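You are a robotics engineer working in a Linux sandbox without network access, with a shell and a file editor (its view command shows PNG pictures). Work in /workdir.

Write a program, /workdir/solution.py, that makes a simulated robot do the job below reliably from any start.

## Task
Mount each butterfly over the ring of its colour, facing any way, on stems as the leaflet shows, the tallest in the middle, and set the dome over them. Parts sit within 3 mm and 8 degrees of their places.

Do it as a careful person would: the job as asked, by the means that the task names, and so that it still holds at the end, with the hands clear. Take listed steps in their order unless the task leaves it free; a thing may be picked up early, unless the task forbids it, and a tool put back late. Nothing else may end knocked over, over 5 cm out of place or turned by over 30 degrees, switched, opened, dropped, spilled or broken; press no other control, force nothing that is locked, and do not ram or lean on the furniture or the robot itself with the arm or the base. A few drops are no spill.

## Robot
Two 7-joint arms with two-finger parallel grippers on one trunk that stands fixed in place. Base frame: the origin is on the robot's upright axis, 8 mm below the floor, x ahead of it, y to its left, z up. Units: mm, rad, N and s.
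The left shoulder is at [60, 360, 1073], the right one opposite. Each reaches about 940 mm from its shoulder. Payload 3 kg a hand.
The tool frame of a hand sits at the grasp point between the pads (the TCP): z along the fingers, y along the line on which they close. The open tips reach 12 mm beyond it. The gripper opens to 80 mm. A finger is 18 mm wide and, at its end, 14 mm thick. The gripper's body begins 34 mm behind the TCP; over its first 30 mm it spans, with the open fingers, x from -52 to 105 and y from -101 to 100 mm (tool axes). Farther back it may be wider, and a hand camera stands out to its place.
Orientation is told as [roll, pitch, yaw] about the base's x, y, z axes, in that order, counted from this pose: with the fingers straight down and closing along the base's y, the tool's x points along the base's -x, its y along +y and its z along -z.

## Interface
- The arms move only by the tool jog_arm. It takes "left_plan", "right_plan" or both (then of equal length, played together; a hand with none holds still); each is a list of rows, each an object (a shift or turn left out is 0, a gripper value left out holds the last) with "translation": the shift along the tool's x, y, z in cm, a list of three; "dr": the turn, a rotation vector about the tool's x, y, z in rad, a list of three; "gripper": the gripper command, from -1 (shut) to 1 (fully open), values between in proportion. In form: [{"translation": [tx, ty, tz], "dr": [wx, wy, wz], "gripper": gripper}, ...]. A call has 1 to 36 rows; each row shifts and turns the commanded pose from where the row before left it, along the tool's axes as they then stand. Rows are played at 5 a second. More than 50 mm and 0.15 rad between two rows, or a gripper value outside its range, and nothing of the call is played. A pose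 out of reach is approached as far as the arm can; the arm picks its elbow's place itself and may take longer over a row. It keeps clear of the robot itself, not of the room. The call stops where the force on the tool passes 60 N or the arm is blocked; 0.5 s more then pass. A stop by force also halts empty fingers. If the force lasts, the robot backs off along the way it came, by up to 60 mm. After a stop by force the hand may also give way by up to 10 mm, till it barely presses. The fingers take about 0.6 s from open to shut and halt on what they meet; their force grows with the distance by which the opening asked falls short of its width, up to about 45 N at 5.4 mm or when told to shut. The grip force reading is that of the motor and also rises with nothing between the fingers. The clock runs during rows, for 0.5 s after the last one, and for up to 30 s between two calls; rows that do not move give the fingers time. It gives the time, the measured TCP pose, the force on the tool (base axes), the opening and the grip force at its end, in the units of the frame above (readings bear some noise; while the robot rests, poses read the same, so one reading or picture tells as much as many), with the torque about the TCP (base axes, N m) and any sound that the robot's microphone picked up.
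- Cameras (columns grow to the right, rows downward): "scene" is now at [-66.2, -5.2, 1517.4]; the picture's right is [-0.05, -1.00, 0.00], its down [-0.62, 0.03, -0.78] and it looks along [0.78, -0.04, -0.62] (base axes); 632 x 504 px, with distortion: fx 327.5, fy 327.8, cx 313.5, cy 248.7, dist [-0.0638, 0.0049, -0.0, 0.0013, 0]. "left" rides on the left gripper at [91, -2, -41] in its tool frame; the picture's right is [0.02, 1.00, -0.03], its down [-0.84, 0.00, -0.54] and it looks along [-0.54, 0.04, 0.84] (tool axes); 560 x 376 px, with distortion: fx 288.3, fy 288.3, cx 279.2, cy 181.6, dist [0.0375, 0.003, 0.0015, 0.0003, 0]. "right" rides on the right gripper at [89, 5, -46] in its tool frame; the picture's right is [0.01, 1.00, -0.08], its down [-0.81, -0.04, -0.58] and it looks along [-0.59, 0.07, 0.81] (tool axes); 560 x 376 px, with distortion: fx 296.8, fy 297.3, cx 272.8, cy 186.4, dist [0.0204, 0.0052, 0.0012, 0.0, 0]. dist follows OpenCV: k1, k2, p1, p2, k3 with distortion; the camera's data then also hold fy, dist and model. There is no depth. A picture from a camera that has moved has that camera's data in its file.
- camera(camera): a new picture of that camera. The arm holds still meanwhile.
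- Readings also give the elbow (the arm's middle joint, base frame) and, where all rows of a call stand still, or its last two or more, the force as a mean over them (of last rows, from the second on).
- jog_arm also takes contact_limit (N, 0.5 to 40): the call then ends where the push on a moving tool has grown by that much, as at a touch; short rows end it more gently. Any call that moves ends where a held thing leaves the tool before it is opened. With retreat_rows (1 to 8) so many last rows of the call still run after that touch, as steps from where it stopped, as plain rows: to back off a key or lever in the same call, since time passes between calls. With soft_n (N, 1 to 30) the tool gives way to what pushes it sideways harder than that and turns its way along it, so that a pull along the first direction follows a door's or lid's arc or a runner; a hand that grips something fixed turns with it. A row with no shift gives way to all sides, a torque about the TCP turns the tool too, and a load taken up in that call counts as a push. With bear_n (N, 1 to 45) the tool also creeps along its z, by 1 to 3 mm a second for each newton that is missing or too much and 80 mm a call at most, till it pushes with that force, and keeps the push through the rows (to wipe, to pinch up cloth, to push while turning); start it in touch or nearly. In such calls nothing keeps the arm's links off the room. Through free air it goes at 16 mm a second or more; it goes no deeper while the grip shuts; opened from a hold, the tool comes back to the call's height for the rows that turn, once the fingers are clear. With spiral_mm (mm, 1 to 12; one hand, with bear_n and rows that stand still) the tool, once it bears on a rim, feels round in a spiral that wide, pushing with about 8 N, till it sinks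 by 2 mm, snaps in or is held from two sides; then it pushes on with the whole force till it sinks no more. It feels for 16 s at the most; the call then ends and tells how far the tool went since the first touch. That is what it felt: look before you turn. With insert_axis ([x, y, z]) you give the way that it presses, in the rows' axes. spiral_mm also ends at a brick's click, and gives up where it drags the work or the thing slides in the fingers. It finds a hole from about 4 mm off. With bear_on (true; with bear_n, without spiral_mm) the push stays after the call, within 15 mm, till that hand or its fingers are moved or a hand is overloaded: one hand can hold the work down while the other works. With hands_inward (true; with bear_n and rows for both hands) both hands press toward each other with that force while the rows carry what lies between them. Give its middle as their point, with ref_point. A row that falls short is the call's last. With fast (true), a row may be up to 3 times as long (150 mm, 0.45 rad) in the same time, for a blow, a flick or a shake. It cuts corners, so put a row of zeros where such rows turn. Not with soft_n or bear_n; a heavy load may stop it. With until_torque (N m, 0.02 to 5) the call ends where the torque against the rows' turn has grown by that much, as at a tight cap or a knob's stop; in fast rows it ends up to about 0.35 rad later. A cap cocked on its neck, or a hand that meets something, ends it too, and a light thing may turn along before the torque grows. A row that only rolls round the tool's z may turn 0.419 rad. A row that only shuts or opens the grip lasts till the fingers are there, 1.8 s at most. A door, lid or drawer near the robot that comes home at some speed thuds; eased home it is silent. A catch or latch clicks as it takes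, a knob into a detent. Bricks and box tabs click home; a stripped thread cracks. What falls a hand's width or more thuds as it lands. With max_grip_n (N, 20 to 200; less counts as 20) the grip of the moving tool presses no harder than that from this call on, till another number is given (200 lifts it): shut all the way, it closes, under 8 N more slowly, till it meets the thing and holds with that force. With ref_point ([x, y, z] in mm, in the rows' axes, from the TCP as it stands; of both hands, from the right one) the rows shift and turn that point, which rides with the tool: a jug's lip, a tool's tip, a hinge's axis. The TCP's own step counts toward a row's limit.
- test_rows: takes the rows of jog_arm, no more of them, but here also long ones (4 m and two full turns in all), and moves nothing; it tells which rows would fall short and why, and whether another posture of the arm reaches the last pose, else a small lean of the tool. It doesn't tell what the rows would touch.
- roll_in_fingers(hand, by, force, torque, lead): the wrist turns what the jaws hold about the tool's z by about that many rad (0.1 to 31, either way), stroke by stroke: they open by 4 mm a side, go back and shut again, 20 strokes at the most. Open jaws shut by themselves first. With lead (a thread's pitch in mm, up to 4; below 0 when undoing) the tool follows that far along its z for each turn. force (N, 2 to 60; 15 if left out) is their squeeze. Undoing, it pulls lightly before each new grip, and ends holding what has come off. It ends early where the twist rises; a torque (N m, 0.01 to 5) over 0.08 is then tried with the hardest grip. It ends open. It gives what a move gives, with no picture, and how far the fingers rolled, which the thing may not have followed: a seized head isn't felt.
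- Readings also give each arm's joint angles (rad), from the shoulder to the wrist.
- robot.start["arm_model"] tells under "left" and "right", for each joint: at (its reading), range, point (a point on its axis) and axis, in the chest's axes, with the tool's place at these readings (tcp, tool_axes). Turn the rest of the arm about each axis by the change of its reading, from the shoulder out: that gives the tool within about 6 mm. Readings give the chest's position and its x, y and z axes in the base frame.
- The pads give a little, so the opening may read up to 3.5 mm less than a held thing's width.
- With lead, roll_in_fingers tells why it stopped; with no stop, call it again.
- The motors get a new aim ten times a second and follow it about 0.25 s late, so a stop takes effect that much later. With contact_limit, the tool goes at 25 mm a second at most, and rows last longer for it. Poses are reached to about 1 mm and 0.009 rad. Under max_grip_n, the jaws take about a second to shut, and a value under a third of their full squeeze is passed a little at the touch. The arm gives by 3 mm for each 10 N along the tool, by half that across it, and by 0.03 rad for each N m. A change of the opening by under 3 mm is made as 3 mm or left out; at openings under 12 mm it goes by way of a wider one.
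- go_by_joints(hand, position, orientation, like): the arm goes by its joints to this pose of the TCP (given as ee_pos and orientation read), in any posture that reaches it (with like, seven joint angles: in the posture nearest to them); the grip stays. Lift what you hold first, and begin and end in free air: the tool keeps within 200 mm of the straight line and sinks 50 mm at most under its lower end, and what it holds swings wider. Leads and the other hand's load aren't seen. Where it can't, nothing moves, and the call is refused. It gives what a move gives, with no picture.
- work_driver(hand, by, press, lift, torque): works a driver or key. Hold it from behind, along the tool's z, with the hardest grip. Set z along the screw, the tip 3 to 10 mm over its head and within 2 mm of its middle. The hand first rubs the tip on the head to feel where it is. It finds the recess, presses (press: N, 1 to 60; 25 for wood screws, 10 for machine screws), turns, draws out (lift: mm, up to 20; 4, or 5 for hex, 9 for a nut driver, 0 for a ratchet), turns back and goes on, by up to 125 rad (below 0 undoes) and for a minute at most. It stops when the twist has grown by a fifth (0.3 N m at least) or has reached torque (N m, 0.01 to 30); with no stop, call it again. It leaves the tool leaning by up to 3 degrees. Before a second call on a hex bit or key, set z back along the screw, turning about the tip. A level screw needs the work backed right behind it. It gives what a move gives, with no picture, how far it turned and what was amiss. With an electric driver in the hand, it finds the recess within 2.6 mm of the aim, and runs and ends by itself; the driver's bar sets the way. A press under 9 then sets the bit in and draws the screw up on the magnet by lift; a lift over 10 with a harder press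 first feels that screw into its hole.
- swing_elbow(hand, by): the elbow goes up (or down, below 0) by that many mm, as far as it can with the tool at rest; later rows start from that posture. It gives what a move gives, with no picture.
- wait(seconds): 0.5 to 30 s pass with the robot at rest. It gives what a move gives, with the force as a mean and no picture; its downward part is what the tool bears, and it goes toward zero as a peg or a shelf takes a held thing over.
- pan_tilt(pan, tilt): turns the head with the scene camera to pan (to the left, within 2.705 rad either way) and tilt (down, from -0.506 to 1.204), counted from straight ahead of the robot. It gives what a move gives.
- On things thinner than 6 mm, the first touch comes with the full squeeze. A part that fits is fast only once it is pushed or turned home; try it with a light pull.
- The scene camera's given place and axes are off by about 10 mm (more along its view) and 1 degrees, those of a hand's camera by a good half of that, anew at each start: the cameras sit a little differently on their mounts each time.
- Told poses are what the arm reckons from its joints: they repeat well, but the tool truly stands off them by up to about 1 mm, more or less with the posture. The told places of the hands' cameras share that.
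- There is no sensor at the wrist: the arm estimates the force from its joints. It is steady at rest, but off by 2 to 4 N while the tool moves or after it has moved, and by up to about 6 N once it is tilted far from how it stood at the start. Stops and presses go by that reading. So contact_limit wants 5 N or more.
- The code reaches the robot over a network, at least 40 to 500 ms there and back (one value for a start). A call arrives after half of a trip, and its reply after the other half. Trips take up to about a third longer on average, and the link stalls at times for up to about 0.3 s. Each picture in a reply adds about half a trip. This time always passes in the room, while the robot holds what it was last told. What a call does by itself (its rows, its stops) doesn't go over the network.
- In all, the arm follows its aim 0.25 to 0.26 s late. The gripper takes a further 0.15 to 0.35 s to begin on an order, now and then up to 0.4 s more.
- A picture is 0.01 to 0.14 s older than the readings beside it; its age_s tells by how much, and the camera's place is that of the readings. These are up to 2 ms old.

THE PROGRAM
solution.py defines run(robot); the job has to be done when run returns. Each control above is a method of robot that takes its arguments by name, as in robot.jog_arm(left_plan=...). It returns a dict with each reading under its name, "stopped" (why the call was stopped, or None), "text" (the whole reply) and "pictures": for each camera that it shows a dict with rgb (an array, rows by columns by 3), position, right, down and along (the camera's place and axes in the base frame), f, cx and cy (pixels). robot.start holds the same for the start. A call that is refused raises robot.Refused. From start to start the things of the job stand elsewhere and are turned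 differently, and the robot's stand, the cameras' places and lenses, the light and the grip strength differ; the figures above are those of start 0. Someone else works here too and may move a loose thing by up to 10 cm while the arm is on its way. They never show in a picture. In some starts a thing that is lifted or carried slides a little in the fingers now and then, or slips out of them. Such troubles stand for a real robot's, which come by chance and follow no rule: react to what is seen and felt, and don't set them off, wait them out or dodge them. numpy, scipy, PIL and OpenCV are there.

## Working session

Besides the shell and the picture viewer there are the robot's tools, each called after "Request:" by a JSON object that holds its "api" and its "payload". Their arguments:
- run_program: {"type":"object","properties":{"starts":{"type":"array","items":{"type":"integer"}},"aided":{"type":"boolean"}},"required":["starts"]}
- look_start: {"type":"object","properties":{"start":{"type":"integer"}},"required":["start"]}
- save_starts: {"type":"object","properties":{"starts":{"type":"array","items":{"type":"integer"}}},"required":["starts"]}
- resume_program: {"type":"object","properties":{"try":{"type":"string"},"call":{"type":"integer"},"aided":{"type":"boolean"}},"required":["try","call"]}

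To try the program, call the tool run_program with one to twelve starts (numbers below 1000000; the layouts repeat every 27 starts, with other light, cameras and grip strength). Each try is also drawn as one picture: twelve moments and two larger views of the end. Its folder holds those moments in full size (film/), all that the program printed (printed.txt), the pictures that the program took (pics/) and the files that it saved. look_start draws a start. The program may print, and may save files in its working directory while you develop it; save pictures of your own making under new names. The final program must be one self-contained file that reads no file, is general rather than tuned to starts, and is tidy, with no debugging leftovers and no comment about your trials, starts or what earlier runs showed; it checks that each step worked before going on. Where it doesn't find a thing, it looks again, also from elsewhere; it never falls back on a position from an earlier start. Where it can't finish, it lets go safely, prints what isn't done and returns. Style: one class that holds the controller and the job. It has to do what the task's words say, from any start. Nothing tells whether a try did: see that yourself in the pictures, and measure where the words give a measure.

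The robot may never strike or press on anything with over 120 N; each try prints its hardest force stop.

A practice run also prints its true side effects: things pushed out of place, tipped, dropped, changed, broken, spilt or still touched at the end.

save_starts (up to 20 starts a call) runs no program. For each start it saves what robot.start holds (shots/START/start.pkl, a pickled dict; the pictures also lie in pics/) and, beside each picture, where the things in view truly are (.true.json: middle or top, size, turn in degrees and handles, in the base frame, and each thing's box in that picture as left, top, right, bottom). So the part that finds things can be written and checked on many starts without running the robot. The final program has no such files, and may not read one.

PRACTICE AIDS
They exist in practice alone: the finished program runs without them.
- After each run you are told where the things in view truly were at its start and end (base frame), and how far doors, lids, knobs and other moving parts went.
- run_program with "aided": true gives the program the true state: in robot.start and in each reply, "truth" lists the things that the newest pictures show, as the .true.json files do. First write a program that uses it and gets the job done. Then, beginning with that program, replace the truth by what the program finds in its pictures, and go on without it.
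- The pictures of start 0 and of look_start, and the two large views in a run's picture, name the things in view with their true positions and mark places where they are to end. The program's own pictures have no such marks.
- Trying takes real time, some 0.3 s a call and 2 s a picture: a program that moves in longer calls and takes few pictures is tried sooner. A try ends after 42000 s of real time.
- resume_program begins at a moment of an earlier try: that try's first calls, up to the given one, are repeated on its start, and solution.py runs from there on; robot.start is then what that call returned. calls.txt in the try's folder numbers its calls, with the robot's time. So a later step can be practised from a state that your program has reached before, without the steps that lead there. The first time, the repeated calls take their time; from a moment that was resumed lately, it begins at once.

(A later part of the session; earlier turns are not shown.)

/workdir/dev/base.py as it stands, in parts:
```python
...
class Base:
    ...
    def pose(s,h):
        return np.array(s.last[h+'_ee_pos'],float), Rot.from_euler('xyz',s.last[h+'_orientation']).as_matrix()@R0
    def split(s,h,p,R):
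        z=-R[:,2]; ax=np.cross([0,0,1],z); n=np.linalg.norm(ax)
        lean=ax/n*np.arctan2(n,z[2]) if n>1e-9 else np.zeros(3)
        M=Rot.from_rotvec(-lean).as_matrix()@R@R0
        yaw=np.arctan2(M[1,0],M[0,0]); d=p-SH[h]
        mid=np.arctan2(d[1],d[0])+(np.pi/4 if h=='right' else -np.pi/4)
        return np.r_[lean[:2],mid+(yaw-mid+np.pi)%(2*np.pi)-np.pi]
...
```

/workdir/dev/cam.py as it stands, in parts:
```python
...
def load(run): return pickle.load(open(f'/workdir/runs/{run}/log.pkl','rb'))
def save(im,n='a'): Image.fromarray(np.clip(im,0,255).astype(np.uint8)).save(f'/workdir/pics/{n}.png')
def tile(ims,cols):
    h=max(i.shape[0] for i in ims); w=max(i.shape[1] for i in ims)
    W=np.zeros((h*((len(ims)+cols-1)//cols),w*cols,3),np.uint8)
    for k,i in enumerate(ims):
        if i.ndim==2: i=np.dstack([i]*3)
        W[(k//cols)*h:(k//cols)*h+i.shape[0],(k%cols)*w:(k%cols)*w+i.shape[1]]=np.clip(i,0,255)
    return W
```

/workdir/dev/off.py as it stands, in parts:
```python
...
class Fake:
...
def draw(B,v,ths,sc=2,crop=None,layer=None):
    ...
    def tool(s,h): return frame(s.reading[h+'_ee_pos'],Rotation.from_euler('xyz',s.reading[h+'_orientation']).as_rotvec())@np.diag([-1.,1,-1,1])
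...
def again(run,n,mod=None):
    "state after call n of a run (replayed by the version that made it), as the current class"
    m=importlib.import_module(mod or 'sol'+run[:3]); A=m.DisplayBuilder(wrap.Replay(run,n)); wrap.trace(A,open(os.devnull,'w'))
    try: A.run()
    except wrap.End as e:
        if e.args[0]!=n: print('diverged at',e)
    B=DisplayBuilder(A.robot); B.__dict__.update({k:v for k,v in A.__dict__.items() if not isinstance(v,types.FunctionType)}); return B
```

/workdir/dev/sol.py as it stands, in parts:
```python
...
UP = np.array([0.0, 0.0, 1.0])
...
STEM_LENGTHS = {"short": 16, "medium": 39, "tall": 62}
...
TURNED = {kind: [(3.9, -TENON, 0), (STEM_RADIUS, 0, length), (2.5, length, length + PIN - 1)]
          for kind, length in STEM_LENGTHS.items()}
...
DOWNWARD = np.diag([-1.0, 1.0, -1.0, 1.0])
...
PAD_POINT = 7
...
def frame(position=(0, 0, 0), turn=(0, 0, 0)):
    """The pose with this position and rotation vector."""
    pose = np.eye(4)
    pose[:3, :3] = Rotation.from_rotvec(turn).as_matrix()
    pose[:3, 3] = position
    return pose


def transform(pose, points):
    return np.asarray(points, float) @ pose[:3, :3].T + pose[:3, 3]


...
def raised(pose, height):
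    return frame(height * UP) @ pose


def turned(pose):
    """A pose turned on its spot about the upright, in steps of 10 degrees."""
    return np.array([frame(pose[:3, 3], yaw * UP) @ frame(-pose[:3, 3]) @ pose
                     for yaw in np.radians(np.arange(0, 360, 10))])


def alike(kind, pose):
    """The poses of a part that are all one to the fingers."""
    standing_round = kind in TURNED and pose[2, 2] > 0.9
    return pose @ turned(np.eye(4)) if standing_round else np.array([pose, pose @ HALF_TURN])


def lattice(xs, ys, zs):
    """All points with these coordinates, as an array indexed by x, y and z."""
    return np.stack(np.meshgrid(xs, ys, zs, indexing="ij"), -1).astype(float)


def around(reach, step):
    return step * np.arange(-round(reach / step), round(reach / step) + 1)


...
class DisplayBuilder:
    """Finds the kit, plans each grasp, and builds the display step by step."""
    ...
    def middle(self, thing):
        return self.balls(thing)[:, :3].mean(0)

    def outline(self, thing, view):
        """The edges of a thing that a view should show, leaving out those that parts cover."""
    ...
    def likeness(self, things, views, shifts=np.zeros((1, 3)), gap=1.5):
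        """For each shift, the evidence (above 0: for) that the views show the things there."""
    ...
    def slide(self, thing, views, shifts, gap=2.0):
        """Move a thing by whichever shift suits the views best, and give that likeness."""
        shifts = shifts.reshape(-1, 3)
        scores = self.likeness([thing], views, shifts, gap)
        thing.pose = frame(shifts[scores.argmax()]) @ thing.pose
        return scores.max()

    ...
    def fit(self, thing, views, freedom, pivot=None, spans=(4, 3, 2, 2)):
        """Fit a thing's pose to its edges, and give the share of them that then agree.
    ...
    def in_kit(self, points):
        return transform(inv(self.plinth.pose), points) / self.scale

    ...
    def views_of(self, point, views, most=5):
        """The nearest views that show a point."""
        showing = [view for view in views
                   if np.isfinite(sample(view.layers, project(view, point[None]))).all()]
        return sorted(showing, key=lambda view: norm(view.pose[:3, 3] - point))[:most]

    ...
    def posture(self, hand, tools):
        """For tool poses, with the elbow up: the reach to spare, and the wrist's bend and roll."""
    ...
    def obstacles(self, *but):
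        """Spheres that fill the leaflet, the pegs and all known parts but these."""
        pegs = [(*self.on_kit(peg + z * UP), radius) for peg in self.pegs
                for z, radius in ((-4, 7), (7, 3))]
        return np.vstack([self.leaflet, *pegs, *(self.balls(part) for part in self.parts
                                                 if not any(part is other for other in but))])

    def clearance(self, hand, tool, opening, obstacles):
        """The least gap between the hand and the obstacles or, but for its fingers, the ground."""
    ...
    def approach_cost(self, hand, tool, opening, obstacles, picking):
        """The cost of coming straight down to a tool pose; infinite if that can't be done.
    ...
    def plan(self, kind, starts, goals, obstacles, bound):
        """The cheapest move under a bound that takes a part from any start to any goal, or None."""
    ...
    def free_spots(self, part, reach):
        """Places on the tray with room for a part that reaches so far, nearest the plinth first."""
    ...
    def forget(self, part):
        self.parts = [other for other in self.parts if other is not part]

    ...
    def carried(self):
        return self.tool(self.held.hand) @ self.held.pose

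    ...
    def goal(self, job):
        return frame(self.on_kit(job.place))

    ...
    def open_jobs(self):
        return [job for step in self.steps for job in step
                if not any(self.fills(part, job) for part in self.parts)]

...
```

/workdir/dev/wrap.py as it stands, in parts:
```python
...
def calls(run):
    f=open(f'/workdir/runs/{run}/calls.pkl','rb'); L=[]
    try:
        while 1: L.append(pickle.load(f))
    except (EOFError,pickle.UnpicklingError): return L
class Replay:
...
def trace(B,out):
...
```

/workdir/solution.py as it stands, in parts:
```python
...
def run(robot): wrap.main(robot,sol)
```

```bash
cd /workdir/runs && grep -E "survey|TAKE|DONE|FORGET|detect|planned|!!" 016_start23/trace.txt | head -32 | cut -c1-330; echo; grep -E "survey|TAKE|DONE|FORGET|detect|planned|!!" 016_start5/trace.txt | head -32 | cut -c1-330; cd ../dev; python slips.py '016*'; cat t26.py t27.py
```

```text
[16 33] detect 1 butterfly 6 () b[-69, -147, -14]:141 b[4, -187, -13]:114 b[-69, -225, -14]:116 b[4, -264, -13]:103 b[-69, -304, -13]:51
[28 60] detect 1 butterfly 11 () b[5, -344, -14]:197 b[-69, -383, -14]:191
[28 60] detect 1 dome 11 () d[48, 307, -25]:286
[28 60] detect 3 short 11 () m[58, -388, -10]:228 t[78, -307, -8]:226 m[55, -278, -10]:197 m[79, -223, -8]:188 s[-98, 119, -10]:165 s[155, -251, -27]L:155 s[-123, -184, -21]:114
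[28 60] survey ['short stem of the yellow ring'] [790.2  27.7 846.2] 0.969 missing [] wbogpry
[28 60] TAKE short  right  cost 0.5 [(-20, 40), (-20, 20)] [-97.7 118.9  -9.7]
[42 113]   DONE short stem of the yellow ring
[42 113] TAKE medium  right  cost 1.4 [(-30, -40), (-30, 30)] [  78.6 -222.6   -7.8]
[56 136]   DONE medium stem of the green ring
[56 136] TAKE medium  right  cost 0.2 [(-10, 0), (-10, 30)] [  57.8 -388.5   -9.7]
[70 158]   DONE medium stem of the red ring
[70 158] TAKE medium  right  cost 0.3 [(-10, -20), (-10, 30)] [  55.3 -278.2   -9.7]
[84 179]   DONE medium stem of the purple ring
[84 179] TAKE tall  right  cost 0.3 [(-15, 10), (-15, 30)] [  78.5 -306.7   -7.8]
[98 201]   DONE tall stem of the blue ring
[98 201] TAKE short  left  cost 1.0 [(-15, -40), (-15, -90)] [-124.  -184.1  -21.4]
[114 232]   DONE short stem of the white ring
[114 232] !! next_move RuntimeError("the short stem of the orange ring can't be reached")
[118 249] !! next_move RuntimeError("the short stem of the orange ring can't be reached")
[122 263] !! next_move RuntimeError("the short stem of the orange ring can't be reached")
[126 278] !! next_move RuntimeError("the short stem of the orange ring can't be reached")
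[130 294] !! next_move RuntimeError("the short stem of the orange ring can't be reached")
[134 308] !! next_move RuntimeError("the short stem of the orange ring can't be reached")
[138 323] !! next_move RuntimeError("the short stem of the orange ring can't be reached")
[142 338] !! next_move RuntimeError("the short stem of the orange ring can't be reached")
[146 353] !! next_move RuntimeError("the short stem of the orange ring can't be reached")
[150 367] !! next_move RuntimeError("the short stem of the orange ring can't be reached")
[154 383] !! next_move RuntimeError("the short stem of the orange ring can't be reached")
[158 397] !! next_move RuntimeError("the short stem of the orange ring can't be reached")
[162 411] !! next_move RuntimeError("the short stem of the orange ring can't be reached")

[16 33] detect 1 butterfly 6 () b[5, -187, -14]:176 b[-69, -148, -15]:143 b[-69, -226, -15]:139 b[5, -266, -15]:86 b[-71, -301, -12]:80
[28 60] detect 1 butterfly 11 () b[-69, -383, -15]:213 b[4, -344, -15]:210
[28 60] detect 1 dome 11 () d[30, 304, -21]:369
[28 60] detect 3 short 11 () t[78, -223, -8]:212 m[59, -392, -10]:229 m[78, -265, -8]:209 m[77, -307, -8]:187 s[57, -447, -21]:159 s[116, -305, -21]:125 s[105, 320, -16]L:76
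[28 60] survey [] [791.6  50.4 851.1] 1.008 missing [] gowbryp
[28 60] TAKE medium  right  cost 2.1 [(-30, 40), (-30, 30)] [  77.4 -306.8   -7.8]
[42 112]   DONE medium stem of the green ring
[42 112] TAKE medium  right  cost 0.2 [(-10, 0), (-10, 30)] [  58.8 -391.6   -9.7]
[56 133]   DONE medium stem of the red ring
[56 133] TAKE medium  right  cost 0.3 [(-15, 30), (-15, 30)] [  77.7 -264.9   -7.8]
[70 153]   DONE medium stem of the purple ring
[70 153] TAKE tall  right  cost 0.5 [(-20, 10), (-20, 30)] [  77.8 -223.1   -7.8]
[84 172]   DONE tall stem of the blue ring
[84 172] TAKE short  right  cost 0.4 [(-15, 40), (-15, 20)] [ 117.5 -303.9  -20.6]
[98 196]   DONE short stem of the orange ring
[98 196] TAKE short  right RELAY cost 5.0 [(0, 0), (0, 30)] [  59.  -446.5  -20.9]
[109 228] TAKE short  left  cost 1.0 [(10, -30), (10, 80)] [-90.  -89.6  -9.7]
[125 260]   DONE short stem of the white ring
[125 260] !! next_move RuntimeError("the short stem of the yellow ring can't be reached")
[129 276] !! next_move RuntimeError("the short stem of the yellow ring can't be reached")
[133 293] !! next_move RuntimeError("the short stem of the yellow ring can't be reached")
[137 310] !! next_move RuntimeError("the short stem of the yellow ring can't be reached")
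[141 329] !! next_move RuntimeError("the short stem of the yellow ring can't be reached")
[145 346] !! next_move RuntimeError("the short stem of the yellow ring can't be reached")
[149 363] !! next_move RuntimeError("the short stem of the yellow ring can't be reached")
[153 381] !! next_move RuntimeError("the short stem of the yellow ring can't be reached")
[157 398] !! next_move RuntimeError("the short stem of the yellow ring can't be reached")
[161 415] !! next_move RuntimeError("the short stem of the yellow ring can't be reached")
[165 433] !! next_move RuntimeError("the short stem of the yellow ring can't be reached")
[169 450] !! next_move RuntimeError("the short stem of the yellow ring can't be reached")
[173 468] !! next_move RuntimeError("the short stem of the yellow ring can't be reached")
016_start1 [186+1] enamel [-0. -0.  4.] down[ 1.  0. 10.] t0 w32.5; [229+1] enamel [-0. -0.  3.] down[ 3.  0. 10.] t1 w32.4
016_start14 
016_start18 
016_start2 
016_start23 
016_start25 
016_start3 [154+4] enamel [1. 0. 4.] down[3. 0. 9.] t0 w32.2
016_start4 [174+4] enamel [0. 1. 4.] down[ 1.  0. 10.] t1 w31.9
016_start5 
from t25 import *
def why(B,p,name):
    w,plays,hs=GRIPS[p.kind]; ob=B.obstacles(p); st=alike(p.kind,p.pose)
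    print(name,p.kind,B.in_kit(p.pose[:3,3]).round(),p.pose[:3,3].round())
    for hand in HANDS:
        R=[]
        for t in range(-150,151,5):
          for h in hs:
            g=frame(B.scale*h*UP,(0,np.radians(t),0))@DOWNWARD@frame(-PAD_POINT*UP); T=st@g; sp,be,ro=B.posture(hand,T)
            for i in range(len(T)):
                if T[i][2,2]<-.3 and sp[i]>-25 and be[i]>.2:
                    ln=round(np.degrees(np.arctan2(T[i][2,0],-T[i][2,2])))
                    gap=min(B.clearance(hand,raised(T[i],z),w+2*plays[-1],ob) for z in (3*(p.pose[2,2]<.5),12,28,60,120)); g2=B.clearance(hand,raised(T[i],3*(p.pose[2,2]<.5)),w+2*plays[-1],ob[len(B.leaflet):])
                    R.append((round(min(sp[i]/3,gap-2.5,(be[i]-.3)*50,(ro[i]+1.8)*20,(3.4-ro[i])*20),1).item(),ln,h,round(np.degrees(B.coordinates(hand,T[i])[6])),round(sp[i]),round(be[i],2).item(),round(ro[i],1).item(),round(gap),round(g2)))
        print('  ',hand,sorted({r[1] for r in R if r[0]>0}),sorted(R)[::-1][:3])
if __name__=='__main__':
  for s in (15,23,27,5):
    B=world2(s); print(s,B.plinth.pose[:3,3].round(),round(np.degrees(yaw_of(B.plinth.pose))))
    p=max([p for p in B.parts if p.kind=='short'],key=lambda p:p.pose[0,3]+999*(p.pose[2,2]<.5)); why(B,p,s)
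  B=world2(1); print(1,B.plinth.pose[:3,3].round(),round(np.degrees(yaw_of(B.plinth.pose)))); p=[p for p in B.parts if p.colour=='yellow'][0]; why(B,p,1); print([B.in_kit(x).round() for x in B.free_spots(p,27)])
from t26 import *
B=world2(23); p=[p for p in B.parts if p.pose[2,2]<.5][0]; B.parts=[q for q in B.parts if q is p or q.kind not in STEM_LENGTHS]
print(p.pose[:3,3],p.pose[:3,2],B.in_kit(p.pose[:3,3]))
ob=B.obstacles(p)
for t in range(-150,151,5):
    g=frame(B.scale*11*UP,(0,np.radians(t),0))@DOWNWARD@frame(-PAD_POINT*UP)
    for T in alike('short',p.pose)@g:
        T=raised(T,4); sp,be,ro=B.posture('right',T)
        if T[2,2]<-.5 and sp>-10: print(t,round(np.degrees(np.arctan2(T[2,0],-T[2,2]))),round(sp),be.round(2),ro.round(1),B.posture('right',raised(T,45))[1].round(2),[round(B.clearance('right',raised(T,z),23,ob)) for z in (0,12,28,60,120)],round(B.clearance('right',T,23,ob[len(B.leaflet):])))
V=pickle.load(open('/tmp/w11_23.pkl','rb'))[-1]
lf=B.leaflet[B.leaflet[:,2]<B.leaflet[:,2].min()+30]
ims=[]
for v in B.views_of(p.pose[:3,3],V)[:2]:
    im=draw(B,v,[p],1)
    for q in project(v,lf[:,:3]): cv2.circle(im,tuple(q.astype(int).tolist()),2,(255,0,0),-1)
    ims.append(im)
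save(tile(ims,2))
```

```bash
cd /workdir/runs && awk '/TAKE butterfly green/{f=1} f' 016_start14/trace.txt | head -90 | cut -c1-200
```

```text
[188 363] TAKE butterfly green right  cost 2.7 [(-25, 83), (-25, 40)] [ -68.9 -305.2  -14.7]
[192 369]   slide butterfly 62 [1. 3. 0.]
[192 369]   fit butterfly 0.90 [82, 82] d [-1.1 -2.6  1.6] [0.  0.  0.2]
[194 373]   held w 31.8
[197 378]   TRUE-est (tool axes) [0.6 0.4 2. ] tilt 0
[197 378]   fit butterfly 0.11 [4] d [ 0.3 -0.4 -0.1] [-0.  0.  0.]
[197 378]   inhand [-1.8 -0.5 -3.9] [-0.  0.  0.] 31.8
[199 383]   lower [0.5 0.4 5.7] [0.3, 0.0, 0.0]
[202 386]   TRUE-est (tool axes) [1.9 0.8 6.2] tilt 0
[202 386]   fit butterfly 0.11 [4] d [ 0.1 -0.1 -0. ] [-0.  0.  0.]
[202 386]   inhand [ 0.  -0.1  0. ] [-0.  0.  0.] 31.8
[204 391]   lower [0.7 0.1 5.6] [1.0, 1.0, -1.5]
[207 396]   lower [-0.1  0.9  6.1] [1.3, 0.4, 1.4]
[210 402]   lower [0.7 0.  5.9] [0.4, -0.3, -0.6]
[213 407]   lower [ 0.8 -0.4  5.6] [1.1, 0.8, -0.4]
[216 413]   lower [0.9 0.  5.4] [2.4, 1.4, 0.2]
[219 418]   lower [1.  0.1 5.5] [0.7, 0.8, 0.5]
[222 423]   lower [-0.2  0.3  5.8] [-0.2, 1.4, 1.3]
[225 429]   lower [0.2 0.4 5.4] [1.1, -0.8, -0.4]
[228 431]   TRUE-est (tool axes) [2.3 1.4 5.8] tilt 1
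[228 431]   fit butterfly 0.08 [9] d [-0.1  0.1 -0.1] [-0. -0.  0.]
[228 431]   inhand [0.1 0.1 0.1] [-0. -0.  0.] 31.8
[230 436]   lower [ 1.1  0.3 14. ] [-0.3, 1.0, -1.4]
[233 440]   lower [ 0.7  0.  13.9] [0.2, 0.1, -1.0]
[236 445]   lower [ 0.7  0.8 14. ] [-0.8, -0.7, -0.8]
[239 449]   lower [ 0.1  0.1 13.8] [0.8, 0.5, -0.6]
[242 454]   lower [ 0.7  0.7 14.1] [1.2, 0.5, 0.2]
[245 458]   lower [ 0.9  0.4 13.5] [-0.3, 1.2, -0.4]
[248 463]   lower [-0.5 -0.4 13.9] [-0.8, 0.5, 0.5]
[251 468]   lower [ 1.   0.4 13.5] [1.8, 0.9, -1.9]
[254 472]   lower [ 0.5  0.1 13.8] [0.4, 0.2, 1.3]
[257 476]   lower [ 0.6 -0.2 13.6] [0.3, 1.8, 1.4]
[258 477] !! mount RuntimeError("the green butterfly doesn't go home")
[261 486]   lower [-0.3  0.7  5.3] [0.2, 2.7, -1.9]
[270 507]   fit plinth 0.93 [196, 178] d [-1.2  0.5  0.9] [ 0.   0.  -0.1]
[270 507] TAKE butterfly green left  cost 1.4 [(-20, -20), (-20, -30)] [-90.5  91.7 -21.7]
[274 513]   slide butterfly 90 [-1. -1.  0.]
[274 513]   fit butterfly 0.88 [82, 82] d [ 0.   0.5 -0.1] [ 0.   0.  -1.2]
[276 517]   held w 31.8
[279 521]   TRUE-est (tool axes) [-0.3 -0.1  1.6] tilt 1
[279 521]   fit butterfly 0.28 [49] d [0.4 0.7 0.4] [ 0.1 -0.2 -0. ]
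[279 521]   inhand [-1.1  0.8 -3.2] [ 0.1 -0.2 -0. ] 31.8
[279 521]   fit plinth 0.94 [86] d [-0.1 -0.2 -1.2] [0. 0. 0.]
[281 526]   lower [ 0.5 -0.1  4.6] [0.6, -1.3, -1.7]
[284 529]   TRUE-est (tool axes) [ 1.  -0.6  4.6] tilt 1
[284 529]   fit butterfly 0.28 [50] d [0.  0.  0.4] [-0.  -0.1  0. ]
[284 529]   inhand [-0.1  0.  -0.3] [-0.  -0.1  0. ] 31.8
[284 529]   fit plinth 0.94 [91] d [ 0.1 -0.   0.4] [ 0.  0. -0.]
[286 534]   lower [0.  0.2 4.4] [-0.6, -0.3, 0.7]
[289 539]   lower [0.1 0.4 4.6] [-0.1, 0.1, 0.2]
[292 544]   lower [-0.3 -0.3  4.2] [0.0, 0.6, 0.1]
[295 550]   lower [ 0.9 -0.4  4.6] [0.2, 0.2, 0.0]
[298 555]   lower [ 1.6 -0.3  4.5] [-0.7, -1.2, -0.3]
[301 560]   lower [0.3 0.4 4.5] [-0.1, -0.5, 0.3]
[304 565]   lower [-0.4 -0.9 12.7] [0.3, -0.7, -1.2]
[307 571]   lower [ 0.1 -0.3  4.4] [-0.1, 0.5, -0.1]
[310 574]   fit plinth 0.95 [88] d [ 0.2 -0.2 -0.1] [ 0.  0. -0.]
[310 574]   DONE green butterfly
[310 574] TAKE butterfly red right  cost 1.3 [(-10, 68), (-10, 50)] [ -68.9 -148.2  -14.4]
[316 588]   slide butterfly 98 [1. 0. 0.]
[316 588]   fit butterfly 0.93 [82, 82] d [-0.6 -1.2  1.6] [0.  0.  0.2]
[318 592]   held w 31.5
[321 596]   TRUE-est (tool axes) [0.3 0.5 2.5] tilt 0
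[321 596]   fit butterfly 0.69 [40] d [-0.4  0.1 -0.3] [ 0.2 -0.1 -0. ]
[321 596]   inhand [0.2 0.4 0.3] [ 0.2 -0.1 -0. ] 31.5
[321 596]   fit plinth 0.95 [174] d [ 0.5  0.7 -0.2] [0.  0.  0.1]
[323 601]   lower [ 0.7 -0.2  1.7] [-0.6, -0.5, 0.4]
[326 604]   fit plinth 0.95 [134] d [ 0.1  0.4 -0. ] [ 0.  0. -0.]
[326 604]   DONE red butterfly
[326 604] TAKE butterfly purple right  cost 1.1 [(-10, 70), (-10, 20)] [ -68.9 -226.4  -14.6]
[330 609]   slide butterfly 83 [0. 1. 0.]
[330 609]   fit butterfly 0.90 [82, 82] d [-0.4 -1.5  1.6] [ 0.  0. -0.]
[332 614]   held w 31.5
[335 618]   TRUE-est (tool axes) [0.5 0.3 2.4] tilt 0
[335 618]   fit butterfly 0.50 [41] d [-0.2  0.3 -0.2] [ 0.3 -0.1 -0.1]
[335 618]   inhand [0.2 0.4 0.6] [ 0.3 -0.1 -0.1] 31.5
[335 618]   fit plinth 0.97 [178] d [-0.5  0.1 -0.2] [ 0.   0.  -0.1]
[337 623]   lower [0.3 0.4 0.9] [1.1, -1.9, 1.1]
[340 626]   fit plinth 0.96 [157] d [ 0.1 -0.   0.3] [ 0.  0. -0.]
[340 626]   DONE purple butterfly
[340 626] TAKE butterfly blue right  cost 1.5 [(-15, 86), (-15, 40)] [   4.8 -265.8  -14.5]
[344 632]   slide butterfly 91 [0. 2. 0.]
[344 632]   fit butterfly 0.93 [82, 82] d [-0.6 -1.7  1.6] [0.  0.  0.2]
[346 637]   held w 31.8
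[349 641]   TRUE-est (tool axes) [0.8 0.5 1.7] tilt 0
[349 641]   fit butterfly 0.00 [0] d [0. 0. 0.] [ 0.  0. -0.]
[349 641]   inhand [-1.3 -0.  -4.8] [0. 0. 0.] 31.8
[349 641]   fit plinth 0.95 [105] d [ 0.2  0.2 -0.1] [0.  0.  0.1]
[351 647]   lower [0.6 0.2 6.3] [-0.2, 0.2, 1.2]
[354 649]   TRUE-est (tool axes) [1.9 0.6 6.5] tilt 1
```

```bash
cd /workdir/dev && cat > t31.py <<'E'
from off import *
L=wrap.calls('016_start14')
ims=[]
for n in (197,279,321,349):
    p=list(L[n][2]['pictures'].values())[0]; ims.append(np.array(p['rgb']))
save(tile(ims,2))
E
python t31.py; cat > t32.py <<'E'
from off import *
B=again('016_start23',114)
pickle.dump({k:v for k,v in B.__dict__.items() if k not in('robot','allviews','costs')},open('/tmp/B23.pkl','wb'))
E
time python t32.py
```

```text
Trouble: the short stem of the orange ring can't be reached
real	0m39.455s
user	0m40.817s
sys	0m0.382s
```

View /workdir/dev/pics/a.png

```text
The path /workdir/dev/pics/a.png does not exist. Please provide a valid path.
```

```bash
cd /workdir; cat dev/cam.py | grep -n -A4 "def save"; ls -la pics/a.png
```

```text
37:def save(im,n='a'): Image.fromarray(np.clip(im,0,255).astype(np.uint8)).save(f'/workdir/pics/{n}.png')
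38-def tile(ims,cols):
39-    h=max(i.shape[0] for i in ims); w=max(i.shape[1] for i in ims)
40-    W=np.zeros((h*((len(ims)+cols-1)//cols),w*cols,3),np.uint8)
41-    for k,i in enumerate(ims):
-rw-r--r-- 1 agent agent 1259170 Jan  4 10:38 pics/a.png
```

View /workdir/pics/a.png

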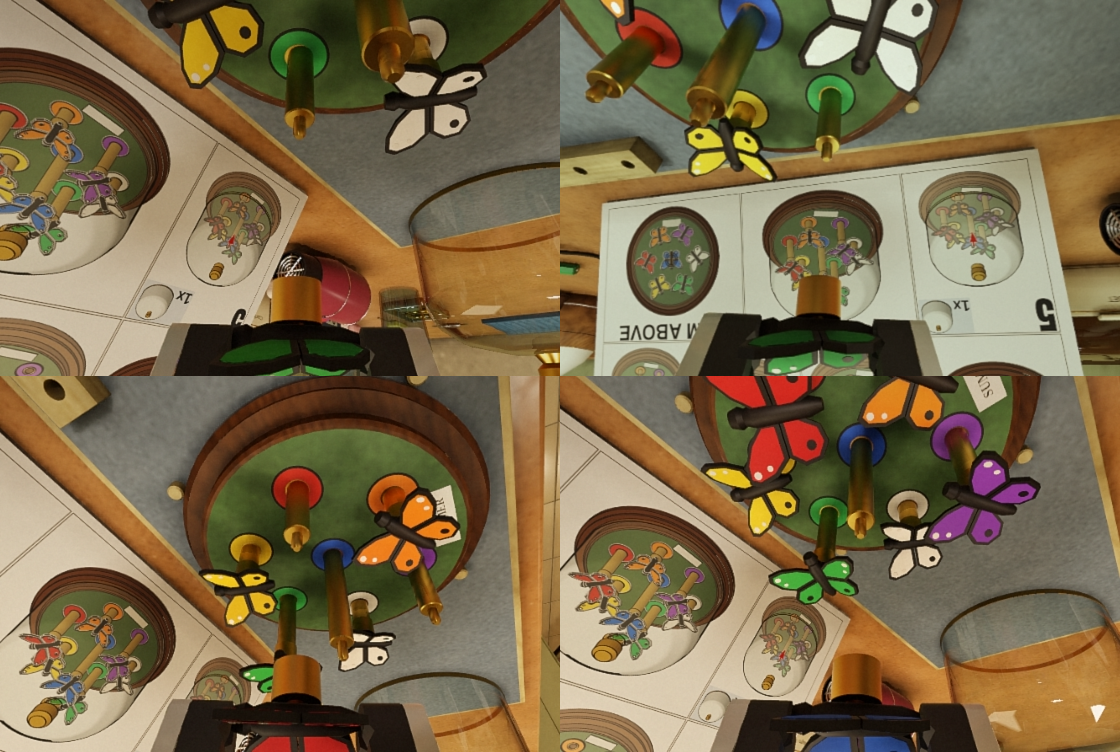

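```bash
cd /workdir/dev && cat > grab.py <<'E'
"replay runs and save the state at each call of a method"
import sys,os,copy,pickle,importlib,types,wrap
def grab(run,names):
    m=importlib.import_module('sol'+run[:3]); A=m.DisplayBuilder(wrap.Replay(run)); wrap.trace(A,open(os.devnull,'w')); out={n:[] for n in names}
    for name in names:
        def g(*a,f=getattr(A,name),name=name,**k):
            st={k:v for k,v in A.__dict__.items() if k not in('robot','allviews','costs') and not isinstance(v,types.FunctionType)}
            st['reading']={k:v for k,v in A.reading.items() if k not in('pictures',)}
            out[name].append(pickle.dumps((run,A.robot.n,st,a))); return f(*a,**k)
        setattr(A,name,g)
    try: A.run()
    except wrap.End as e: print(run,'ended',e)
    os.makedirs('/tmp/g',exist_ok=True)
    for n in names: pickle.dump(out[n],open(f'/tmp/g/{n}_{run}.pkl','wb'))
if __name__=='__main__':
    for r in sys.argv[2:]: grab(r,sys.argv[1].split(','))
E
df -h /tmp | tail -1; (OMP_NUM_THREADS=1 python grab.py measure_held,review 016_start{1,3,14,5} >/dev/null & OMP_NUM_THREADS=1 python grab.py measure_held,review 016_start{2,4,18,25} > /dev/null; wait); ls -la /tmp/g
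```

```text
/dev/vda        252G  4.4G   77G   6% /
total 1264436
drwxr-xr-x 2 agent agent      4096 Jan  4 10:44 .
drwxrwxrwt 6 root  root       4096 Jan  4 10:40 ..
-rw-r--r-- 1 agent agent  81477123 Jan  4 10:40 measure_held_016_start1.pkl
-rw-r--r-- 1 agent agent 117123837 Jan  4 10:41 measure_held_016_start14.pkl
-rw-r--r-- 1 agent agent  81493191 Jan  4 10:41 measure_held_016_start18.pkl
-rw-r--r-- 1 agent agent  81476763 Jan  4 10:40 measure_held_016_start2.pkl
-rw-r--r-- 1 agent agent  81460489 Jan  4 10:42 measure_held_016_start25.pkl
-rw-r--r-- 1 agent agent  86586576 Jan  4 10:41 measure_held_016_start3.pkl
-rw-r--r-- 1 agent agent  86586665 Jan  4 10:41 measure_held_016_start4.pkl
-rw-r--r-- 1 agent agent  30547636 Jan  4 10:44 measure_held_016_start5.pkl
-rw-r--r-- 1 agent agent  65777520 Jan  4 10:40 review_016_start1.pkl
-rw-r--r-- 1 agent agent  75923995 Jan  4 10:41 review_016_start14.pkl
-rw-r--r-- 1 agent agent  65779590 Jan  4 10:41 review_016_start18.pkl
-rw-r--r-- 1 agent agent  65777532 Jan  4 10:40 review_016_start2.pkl
-rw-r--r-- 1 agent agent  65775492 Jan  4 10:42 review_016_start25.pkl
-rw-r--r-- 1 agent agent  65779572 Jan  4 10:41 review_016_start3.pkl
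-rw-r--r-- 1 agent agent  65779573 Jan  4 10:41 review_016_start4.pkl
-rw-r--r-- 1 agent agent 177368920 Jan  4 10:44 review_016_start5.pkl
```

```bash
cd /workdir/dev && cat >> off.py <<'E'
def states(name,pat='*'):
    for f in sorted(glob.glob(f'/tmp/g/{name}_{pat}.pkl')):
        for b in pickle.load(open(f,'rb')):
            run,n,st,a=pickle.loads(b); B=DisplayBuilder(Fake([{'read':{}}])); B.__dict__.update(st); yield run,n,B,a
MIDS={'short':6.7,'medium':18.2,'tall':29.7,'butterfly':11.7,'dome':72}
E
cat > t33.py <<'E'
from off import *
R=[];ims=[]
for run,n,B,(v,) in states('measure_held'):
    p=B.held.part
    if p.kind!='butterfly': continue
    P=B.carried(); tool=B.tool(B.held.hand); c=transform(P,11.7*B.scale*UP); t=min((t for t in B.truth if 'enamel' in t['name']),key=lambda t:norm(t['centre']-c)); e=t['centre']-c+2*UP
    B.forget(p); zs=np.arange(-14,6,.5); o=[]
    for r in (5,5.5,6,6.5):
        TURNED['socket']=[(r,0,10)]; s=SimpleNamespace(kind='socket',pose=P)
        sh=lattice([0],around(1.5,.25),[0]).reshape(-1,1,3)@tool[:3,:3].T+zs[:,None]*UP
        o.append(B.likeness([s],[v],sh.reshape(-1,3)).max())
    TURNED['socket']=[(5.5,0,10)]; sc=B.slide(s,[v],sh,1.5); cnt=B.outline(s,v).count
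    d0=(s.pose-P)[:3,3]; ag=B.fit(s,[v],(.2,.7,.7,.005,.004,0),tool@frame(7*UP))
    print(run[9:],n,p.colour,e,d0,(s.pose-P)[:3,3],np.array(o),cnt,round(ag,2))
    if len(ims)<24: ims.append(draw(B,v,[s],2,200))
save(tile(ims,6))
E
python t33.py
```

```text
1 172 orange [0.7 0.5 0.4] [-0.3  0.7 -3.5] [-0.1  0.1 -2.5] [ 6.1 10.3  9.7 10.4] 23 0.39
1 202 white [0.2 0.1 1.2] [ 0.  0. -6.] [-0.5 -0.6 -6. ] [7.3 7.3 7.8 7.3] 30 0.31
1 231 yellow [-0.3 -0.1 -3.1] [ 0.   0.2 -6. ] [-0.3 -0.4 -5. ] [ 6.7 10.5 13.6 13.1] 36 0.4
1 245 green [-0.1  0.2  0.4] [ 0.   0.2 -3.5] [-0.1 -0.7 -3. ] [4.8 7.2 9.8 9.1] 36 0.43
1 261 red [ 0.3 -0.9  0.2] [-0.6  0.5 -2. ] [-0.7 -0.  -1. ] [17.4 19.5 22.8 23.9] 36 0.61
1 277 purple [-0.  -0.4  0.4] [ 0.3  0.7 -3.5] [ 0.6  1.4 -3.7] [ 9.4 10.2 11.2 11.8] 23 0.45
1 292 blue [-0.  -0.4  0.8] [ 0.2 -0.1  4.5] [0.2 0.  4.3] [-2.7 -3.  -3.1 -3.7] 19 0.06
14 155 orange [ 0.3 -0.   0.5] [-0.5  1.4 -2. ] [-0.3  0.9 -1.7] [ 4.7  5.4  5.3 10.6] 17 0.55
14 169 yellow [0.2 0.1 0.1] [ 0.4 -0.3 -2.5] [ 0.4 -0.4 -1.9] [13.4 13.  16.9 17.9] 36 0.51
14 183 white [-0.  -0.   0.6] [ 0.2 -0.2 -2. ] [ 0.3 -0.5 -1.4] [ 7.9 10.9 13.4 13.8] 36 0.46
14 197 green [ 0.   0.5 -0.1] [-0.2  0.2 -2.5] [-0.5  0.7 -2.7] [14.2 15.3 20.7 22.1] 36 0.37
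14 202 green [ 0.2  1.2 -4.4] [-0.8  1.  -6.5] [-1.3  1.5 -6.4] [12.6 14.3 18.5 19.9] 36 0.46
14 228 green [-0.6  1.3 -4.3] [-1.   1.1 -6.5] [-1.2  1.4 -6.4] [13.7 16.6 19.2 20.8] 36 0.52
14 279 green [ 0.7 -0.5  0.6] [ 0.  0. -2.] [-0.4 -0.3 -1.1] [ 9.8 16.1 15.9 18. ] 36 0.43
14 284 green [ 0.2 -0.9 -2.7] [-0.4 -0.6 -5. ] [-0.3  0.  -4.1] [ 9.7 15.9 16.4 18.4] 36 0.44
14 321 red [-0.3  0.5 -0.5] [-0.2  0.2 -6. ] [-0.2  0.2 -6. ] [ 7.4  8.7  9.5 11.3] 11 0.18
14 335 purple [-0.2  0.2 -0.5] [-0.1  0.2 -5. ] [-0.2  0.3 -4.1] [ 9.3 11.5 12.3 13.4] 36 0.21
14 349 blue [-0.5  0.2  0.1] [-0.5  0.6 -2.5] [-0.8  0.7 -1.8] [ 6.2 10.1 11.  12.4] 36 0.35
14 354 blue [-0.6  0.4 -4.8] [-0.3  0.4 -7.5] [-0.8  0.8 -6.9] [ 5.   9.9 12.  13.4] 36 0.42
14 380 blue [-0.4  0.1 -5.1] [-0.6  0.8 -7. ] [-0.8  0.8 -6.6] [ 5.6  9.1 12.4 10.6] 36 0.39
18 154 yellow [ 0.5 -1.   0.8] [ 1.2 -0.4 -2. ] [ 0.8 -0.4 -1.6] [11.2 13.  19.8 21.1] 36 0.49
18 170 white [ 0.5 -0.2  0.3] [ 0.5 -0.1 -5. ] [ 1.  -0.2 -3.9] [ 6.6 11.2 13.  13.4] 24 0.39
18 186 orange [ 0.8 -0.3  1.3] [-0.1  0.2 -3. ] [-0.1  0.5 -2. ] [6.7 7.1 5.9 7.5] 16 0.54
18 202 green [ 0.1 -0.1  0.5] [ 0.   0.  -2.5] [ 0.   0.2 -1.6] [ 7.2 10.2 14.6 15.8] 36 0.58
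18 216 red [-0.5  0.2  1.5] [ 0.2  0.2 -1.5] [ 0.2  0.4 -1.1] [15.8 18.5 20.8 20.9] 36 0.46
18 230 purple [0.5 0.1 1. ] [-0.8 -1.3 -4.5] [-0.8 -1.7 -4. ] [4.6 4.6 3.2 3.1] 15 0.14
18 246 blue [0.4 0.3 0.8] [-0.5  0.2 -2. ] [ 0.4 -0.3 -1.4] [ 9.6 11.6 16.2 16.5] 36 0.49
2 153 yellow [0.  0.1 1. ] [-0.  -0.2 -2.5] [-0.1  0.6 -1.6] [ 6.7  7.9 12.4 13.4] 37 0.4
2 169 orange [ 0.2 -0.6  0.4] [-0.1  0.2 -2.5] [-0.3  0.6 -1.4] [7.1 6.9 6.3 7.7] 18 0.48
2 196 white [ 0.1 -0.9  1.6] [ 0.2 -0.  -2.5] [-0.1  0.1 -2.1] [4.2 5.2 6.2 5.2] 36 0.19
2 212 red [ 0.3 -0.5  0.2] [-0.2  0.2 -2. ] [ 0.2 -0.3 -1.4] [ 7.1 11.4 14.4 14. ] 36 0.39
2 226 purple [ 0.3 -0.3  0.1] [-0.1  0.2 -2. ] [ 0.  -0.7 -1.3] [ 6.8 14.4 16.9 18.8] 36 0.46
2 241 green [ 0.2 -0.6  0.4] [-0.3  0.7 -6. ] [-0.5  0.7 -5.8] [ -9.2 -10.9 -10.5 -12. ] 33 0.02
2 255 blue [ 0.  -0.5  0.8] [-0.3  0.4 -2.5] [-0.8  0.9 -2.4] [15.1 17.7 18.1 17.6] 36 0.46
25 154 yellow [ 0.4 -0.1  1.2] [ 0.   0.  -2.5] [ 0.2 -0.5 -1.3] [ 8.3 11.7 14.5 15.5] 36 0.39
25 170 white [0.3 1.4 2. ] [ 0.  0. -2.] [-0.2  0.2 -0.5] [5.2 5.  7.9 9. ] 33 0.48
25 186 orange [-0.8  0.3  0.9] [ 0.   0.  -6.5] [ 0.2 -0.8 -7.4] [ 6.4  9.8 10.7  8.6] 24 0.32
25 202 green [-0.4  1.4  0.8] [ 0.  0. -3.] [ 0.2  0.6 -2.2] [ 4.8  7.5 12.4 12. ] 36 0.33
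25 216 red [0.5 1.9 1.3] [ 0.2  0.2 -8. ] [-0.   0.1 -8.4] [3.2 4.7 7.9 8.4] 37 0.29
25 232 purple [-0.9  0.2  1. ] [ 0.1 -0.2 -2.5] [ 0.1 -0.4 -1.7] [ 5.2  8.7 13.2 15.2] 36 0.4
25 246 blue [ 0.1 -0.1  0.7] [-0.2  0.2 -2.5] [-0.5 -0.  -1.1] [ 6.4 12.8 12.3 17.2] 36 0.51
3 139 yellow [-0.1  0.1 -0. ] [-0.2  0.  -1.5] [ 0.4 -0.2 -0.9] [ 7.1  9.5 14.5 14.1] 35 0.36
3 153 white [ 1.1 -0.6 -0. ] [ 0.1  0.2 -3. ] [-0.5 -0.3 -1.9] [12.9 14.4 17.5 17.1] 37 0.41
3 158 white [-0.1 -1.2 -3.7] [-0.2 -0.4 -5.5] [-0.   0.2 -5.1] [10.8 12.4 15.9 16.6] 37 0.39
3 172 orange [-0.1 -0.5 -0.6] [ 0.  0. -5.] [ 0.1 -0.4 -5.2] [ 6.6 10.7 12.8 12.5] 24 0.29
3 186 green [ 0.3 -0.4 -0. ] [-0.   0.2 -2.5] [-0.3 -0.4 -1.4] [ 8.9 15.6 17.4 17.8] 37 0.38
3 200 red [ 0.5  0.  -0.7] [ 0.2 -0.1 -8. ] [ 0.9 -0.3 -7.3] [6.2 8.6 8.9 6.5] 16 0.36
3 214 purple [-0.1 -0.5 -0.4] [ 0.1 -0.2 -3.5] [ 0.2 -0.7 -3.9] [ 8.9 12.  13.4 10.9] 33 0.29
3 228 blue [ 0.2 -0.3  0.2] [ 0. -1. -1.] [-0.  -0.4 -0.8] [ 7.6  8.5 13.3 18.4] 37 0.46
4 145 yellow [ 0.4 -0.4  0.8] [0.4 0.6 3. ] [0.5 1.  3. ] [ 6.4  7.1 12.3 17.4] 36 0.32
4 159 white [-0.5 -0.2  0.1] [-0.1 -0.2 -3. ] [-0.4 -0.2 -1.1] [11.7 10.5 10.8 10.6] 33 0.5
4 173 orange [-0.2 -0.2  0.7] [-0.1  0.2 -4.5] [ 0.4 -0.6 -4.1] [11.6 14.3 13.2 12. ] 23 0.33
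4 178 orange [-0.7 -0.4 -2.8] [ 0.   0.  -7.5] [-0.  -0.1 -7.8] [10.8 13.3 13.1 11.5] 22 0.52
4 192 green [-0.1  0.3  0.8] [ 0.  0. -1.] [ 0.  -0.6 -0.7] [16.6 19.6 22.8 23.9] 36 0.49
4 208 red [-0.   0.1 -0.1] [ 0.1 -0.2 -2.5] [-0.  -0.6 -1.5] [ 9.  12.4 13.4 15.8] 36 0.48
4 222 purple [-0.2  0.1  0.5] [ 0.   0.  -2.5] [ 0.4 -0.6 -1.9] [14.8 16.9 16.9 17. ] 36 0.37
4 238 blue [ 0.8 -0.   0.1] [-0.1 -0.7 -3. ] [-0.  -0.4 -1.5] [12.  16.2 19.7 21.1] 36 0.61
```

View /workdir/pics/a.png

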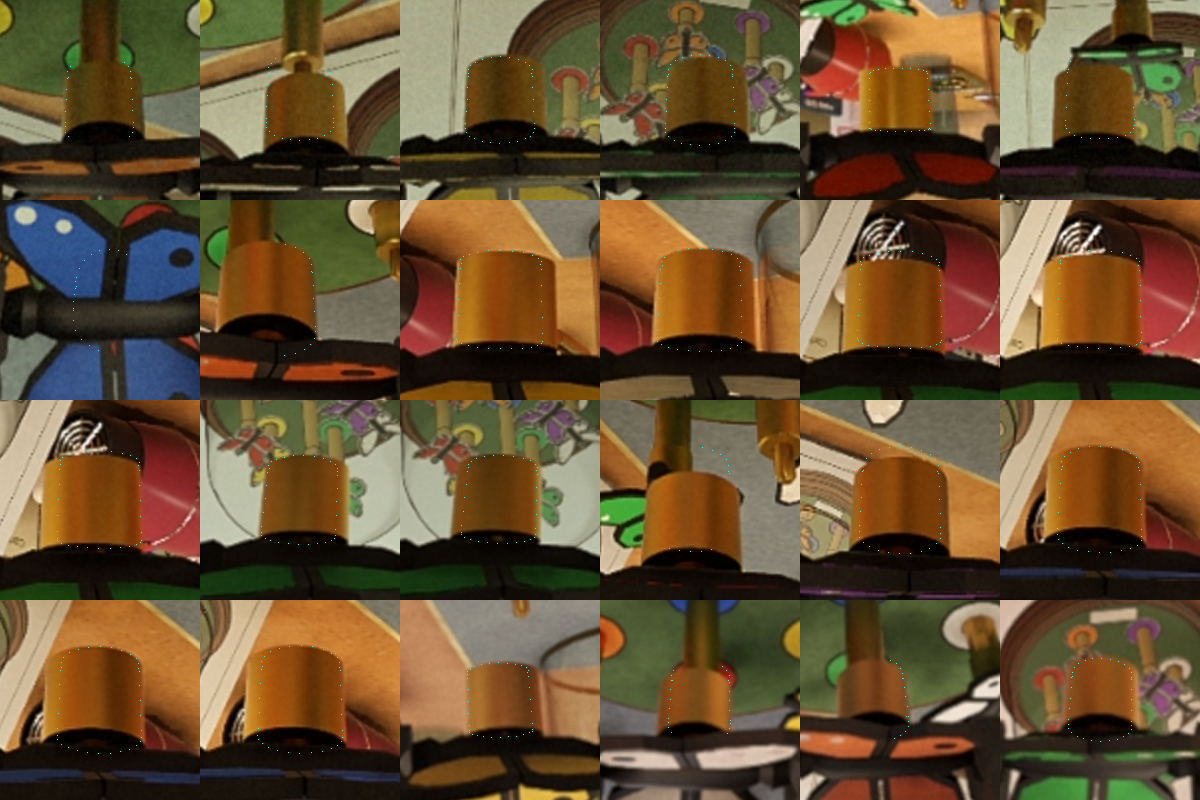

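```bash
cd /workdir/dev && cat > t34.py <<'E'
from off import *
B=DisplayBuilder(Fake([{'read':{}}])); 
st=pickle.load(open('/tmp/B23.pkl','rb')); B.__dict__.update(st)
p=[p for p in B.parts if p.pose[2,2]<.5][0]
print(p.pose[:3,3],p.pose[:3,2],B.in_kit(p.pose[:3,3]),B.in_kit(B.leaflet[[0,-1],:3]),B.shoulders)
ob=B.obstacles(p)
for h in (11,14,8,4):
 for t in range(-150,151,5):
    g=frame(B.scale*h*UP,(0,np.radians(t),0))@DOWNWARD@frame(-PAD_POINT*UP)
    for T in alike('short',p.pose)@g:
        sp,be,ro=B.posture('right',T)
        if T[2,2]<-.5 and sp>-8 and be>.2 and T[2,0]<0: 
            c=B.approach_cost('right',T,17,ob,True)[0]; T=raised(T,4)
            print(h,t,round(np.degrees(np.arctan2(T[2,0],-T[2,2]))),round(sp),be.round(2),ro.round(1),B.posture('right',raised(T,45))[1].round(2),[round(B.clearance('right',raised(T,z),23,ob)) for z in (0,12,28,60,120)],round(B.clearance('right',T,23,ob[len(B.leaflet):])),c)
job=B.open_jobs()[0]; goals=turned(B.goal(job))
print(B.plan('short',goals,goals,ob,np.inf).cost)
print([B.in_kit(x).round() for x in B.free_spots(p,20)])
E
python t34.py; grep -A3 RELAY ../runs/015_start23/trace.txt | grep TAKE; grep "TAKE short" ../runs/015_start23/trace.txt
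```

```text
[ 897.7 -237.1  819.7] [ 1.  -0.1 -0. ] [ 154.5 -250.3  -26.8] [[ 183.7 -220.2  -33.3]
 [ 313.9  168.8  220.7]] {'left': array([  59.9,  359.9, 1072.7]), 'right': array([  60.1, -360.1, 1072.7])}
11 -135 -45 2 0.32 -1.8 0.26 [-42, -30, -14, 10, 55] -42 inf
11 -130 -40 30 0.23 -1.0 0.25 [-32, -20, -4, 17, 55] -32 inf
11 -125 -35 32 0.31 -0.6 0.35 [-21, -9, 4, 22, 54] -21 inf
11 -120 -30 25 0.43 -0.5 0.47 [-11, 1, 10, 26, 54] -11 inf
11 -115 -25 15 0.57 -0.4 0.62 [0, 5, 12, 26, 53] 0 inf
11 -110 -20 3 0.75 -0.3 0.79 [-1, 4, 12, 26, 53] 10 inf
14 -135 -45 3 0.31 -1.7 0.25 [-42, -30, -14, 12, 53] -42 inf
14 -130 -40 29 0.23 -0.9 0.25 [-32, -20, -4, 19, 52] -32 inf
14 -125 -35 29 0.32 -0.6 0.36 [-21, -9, 6, 24, 52] -21 inf
14 -120 -30 22 0.44 -0.5 0.48 [-11, 1, 10, 24, 51] -11 inf
14 -115 -25 13 0.59 -0.4 0.63 [-2, 2, 10, 23, 51] 0 inf
14 -110 -20 1 0.77 -0.3 0.81 [-3, 2, 9, 23, 50] 10 inf
8 -135 -45 2 0.32 -1.8 0.26 [-42, -30, -14, 8, 54] -42 inf
8 -130 -40 31 0.23 -1.0 0.24 [-32, -20, -4, 15, 57] -32 inf
8 -125 -35 34 0.3 -0.6 0.34 [-21, -9, 1, 20, 57] -21 inf
8 -120 -30 28 0.42 -0.5 0.46 [-11, 0, 8, 26, 56] -11 inf
8 -115 -25 18 0.56 -0.4 0.61 [0, 7, 13, 29, 56] 0 inf
8 -110 -20 6 0.73 -0.3 0.77 [1, 7, 14, 28, 55] 9 inf
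8 -105 -15 -7 0.97 -0.3 0.99 [1, 6, 14, 28, 55] 15 inf
4 -130 -40 32 0.22 -1.1 0.24 [-32, -20, -4, 12, 60] -32 inf
4 -125 -35 38 0.29 -0.7 0.33 [-21, -9, -2, 17, 60] -21 inf
4 -120 -30 31 0.4 -0.5 0.45 [-11, -3, 5, 23, 59] -11 inf
4 -115 -25 22 0.54 -0.4 0.59 [-2, 3, 10, 32, 59] -2 inf
4 -110 -20 10 0.71 -0.3 0.75 [5, 9, 15, 32, 59] 5 2.7217404975167616
4 -105 -15 -4 0.91 -0.3 0.95 [4, 10, 17, 32, 59] 11 inf
0.8627985253096925
[array([ 30., 130., -22.]), array([  30., -130.,  -22.]), array([ -90., -100.,  -22.]), array([-90., 110., -22.]), array([-20., 170., -22.]), array([ 90., 150., -22.]), array([-90., 180., -22.]), array([-90., 250., -22.])]
[124 227] TAKE short  right RELAY cost 11.1 [(-15, -5), (-15, -24)] [ 168.7 -248.9  -28.4]
[26 56] TAKE short  right  cost 0.5 [(-20, 40), (-20, 20)] [-97.7 118.9  -7.3]
[96 174] TAKE short  left  cost 1.0 [(-15, -40), (-15, -90)] [-123.  -184.3  -18.3]
[111 203] TAKE short  right  cost 1.8 [(-15, 10), (-15, 20)] [ 157.1 -249.6  -33.1]
[124 227] TAKE short  right RELAY cost 11.1 [(-15, -5), (-15, -24)] [ 168.7 -248.9  -28.4]
[135 260] TAKE short  right  cost 3.8 [(50, 156), (-40, -10)] [ -83.  -101.9  -16.2]
```

```bash
cd /workdir/dev && cat > t35.py <<'E'
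from off import *
B=again('016_start23',29); V=[v for v in B.allviews if v.camera!='scene']
p=[p for p in B.parts if p.pose[2,2]<.5][0]; near=B.views_of(B.middle(p),V); P=p.pose; ims=[]
for Q in (P,P@frame(B.scale*STEM_LENGTHS[p.kind]*UP,(np.pi,0,0))):
    p.pose=Q; B.slide(p,near,around(6,1)[:,None]*Q[:3,2],1.); B.fit(p,near,(4,4,0,0,0,.2),frame(B.middle(p)))
    print(B.in_kit(p.pose[:3,3]),[B.likeness([p],[v],gap=1.)[0].round() for v in near])
    ims+=[draw(B,v,[p],5,240) for v in near]
save(tile(ims,5))
E
python t35.py
```

```text
[ 155.4 -250.8  -27.4] [np.float64(30.0), np.float64(32.0), np.float64(33.0), np.float64(14.0), np.float64(31.0)]
[ 167.2 -249.9  -27.4] [np.float64(31.0), np.float64(34.0), np.float64(31.0), np.float64(15.0), np.float64(32.0)]
```

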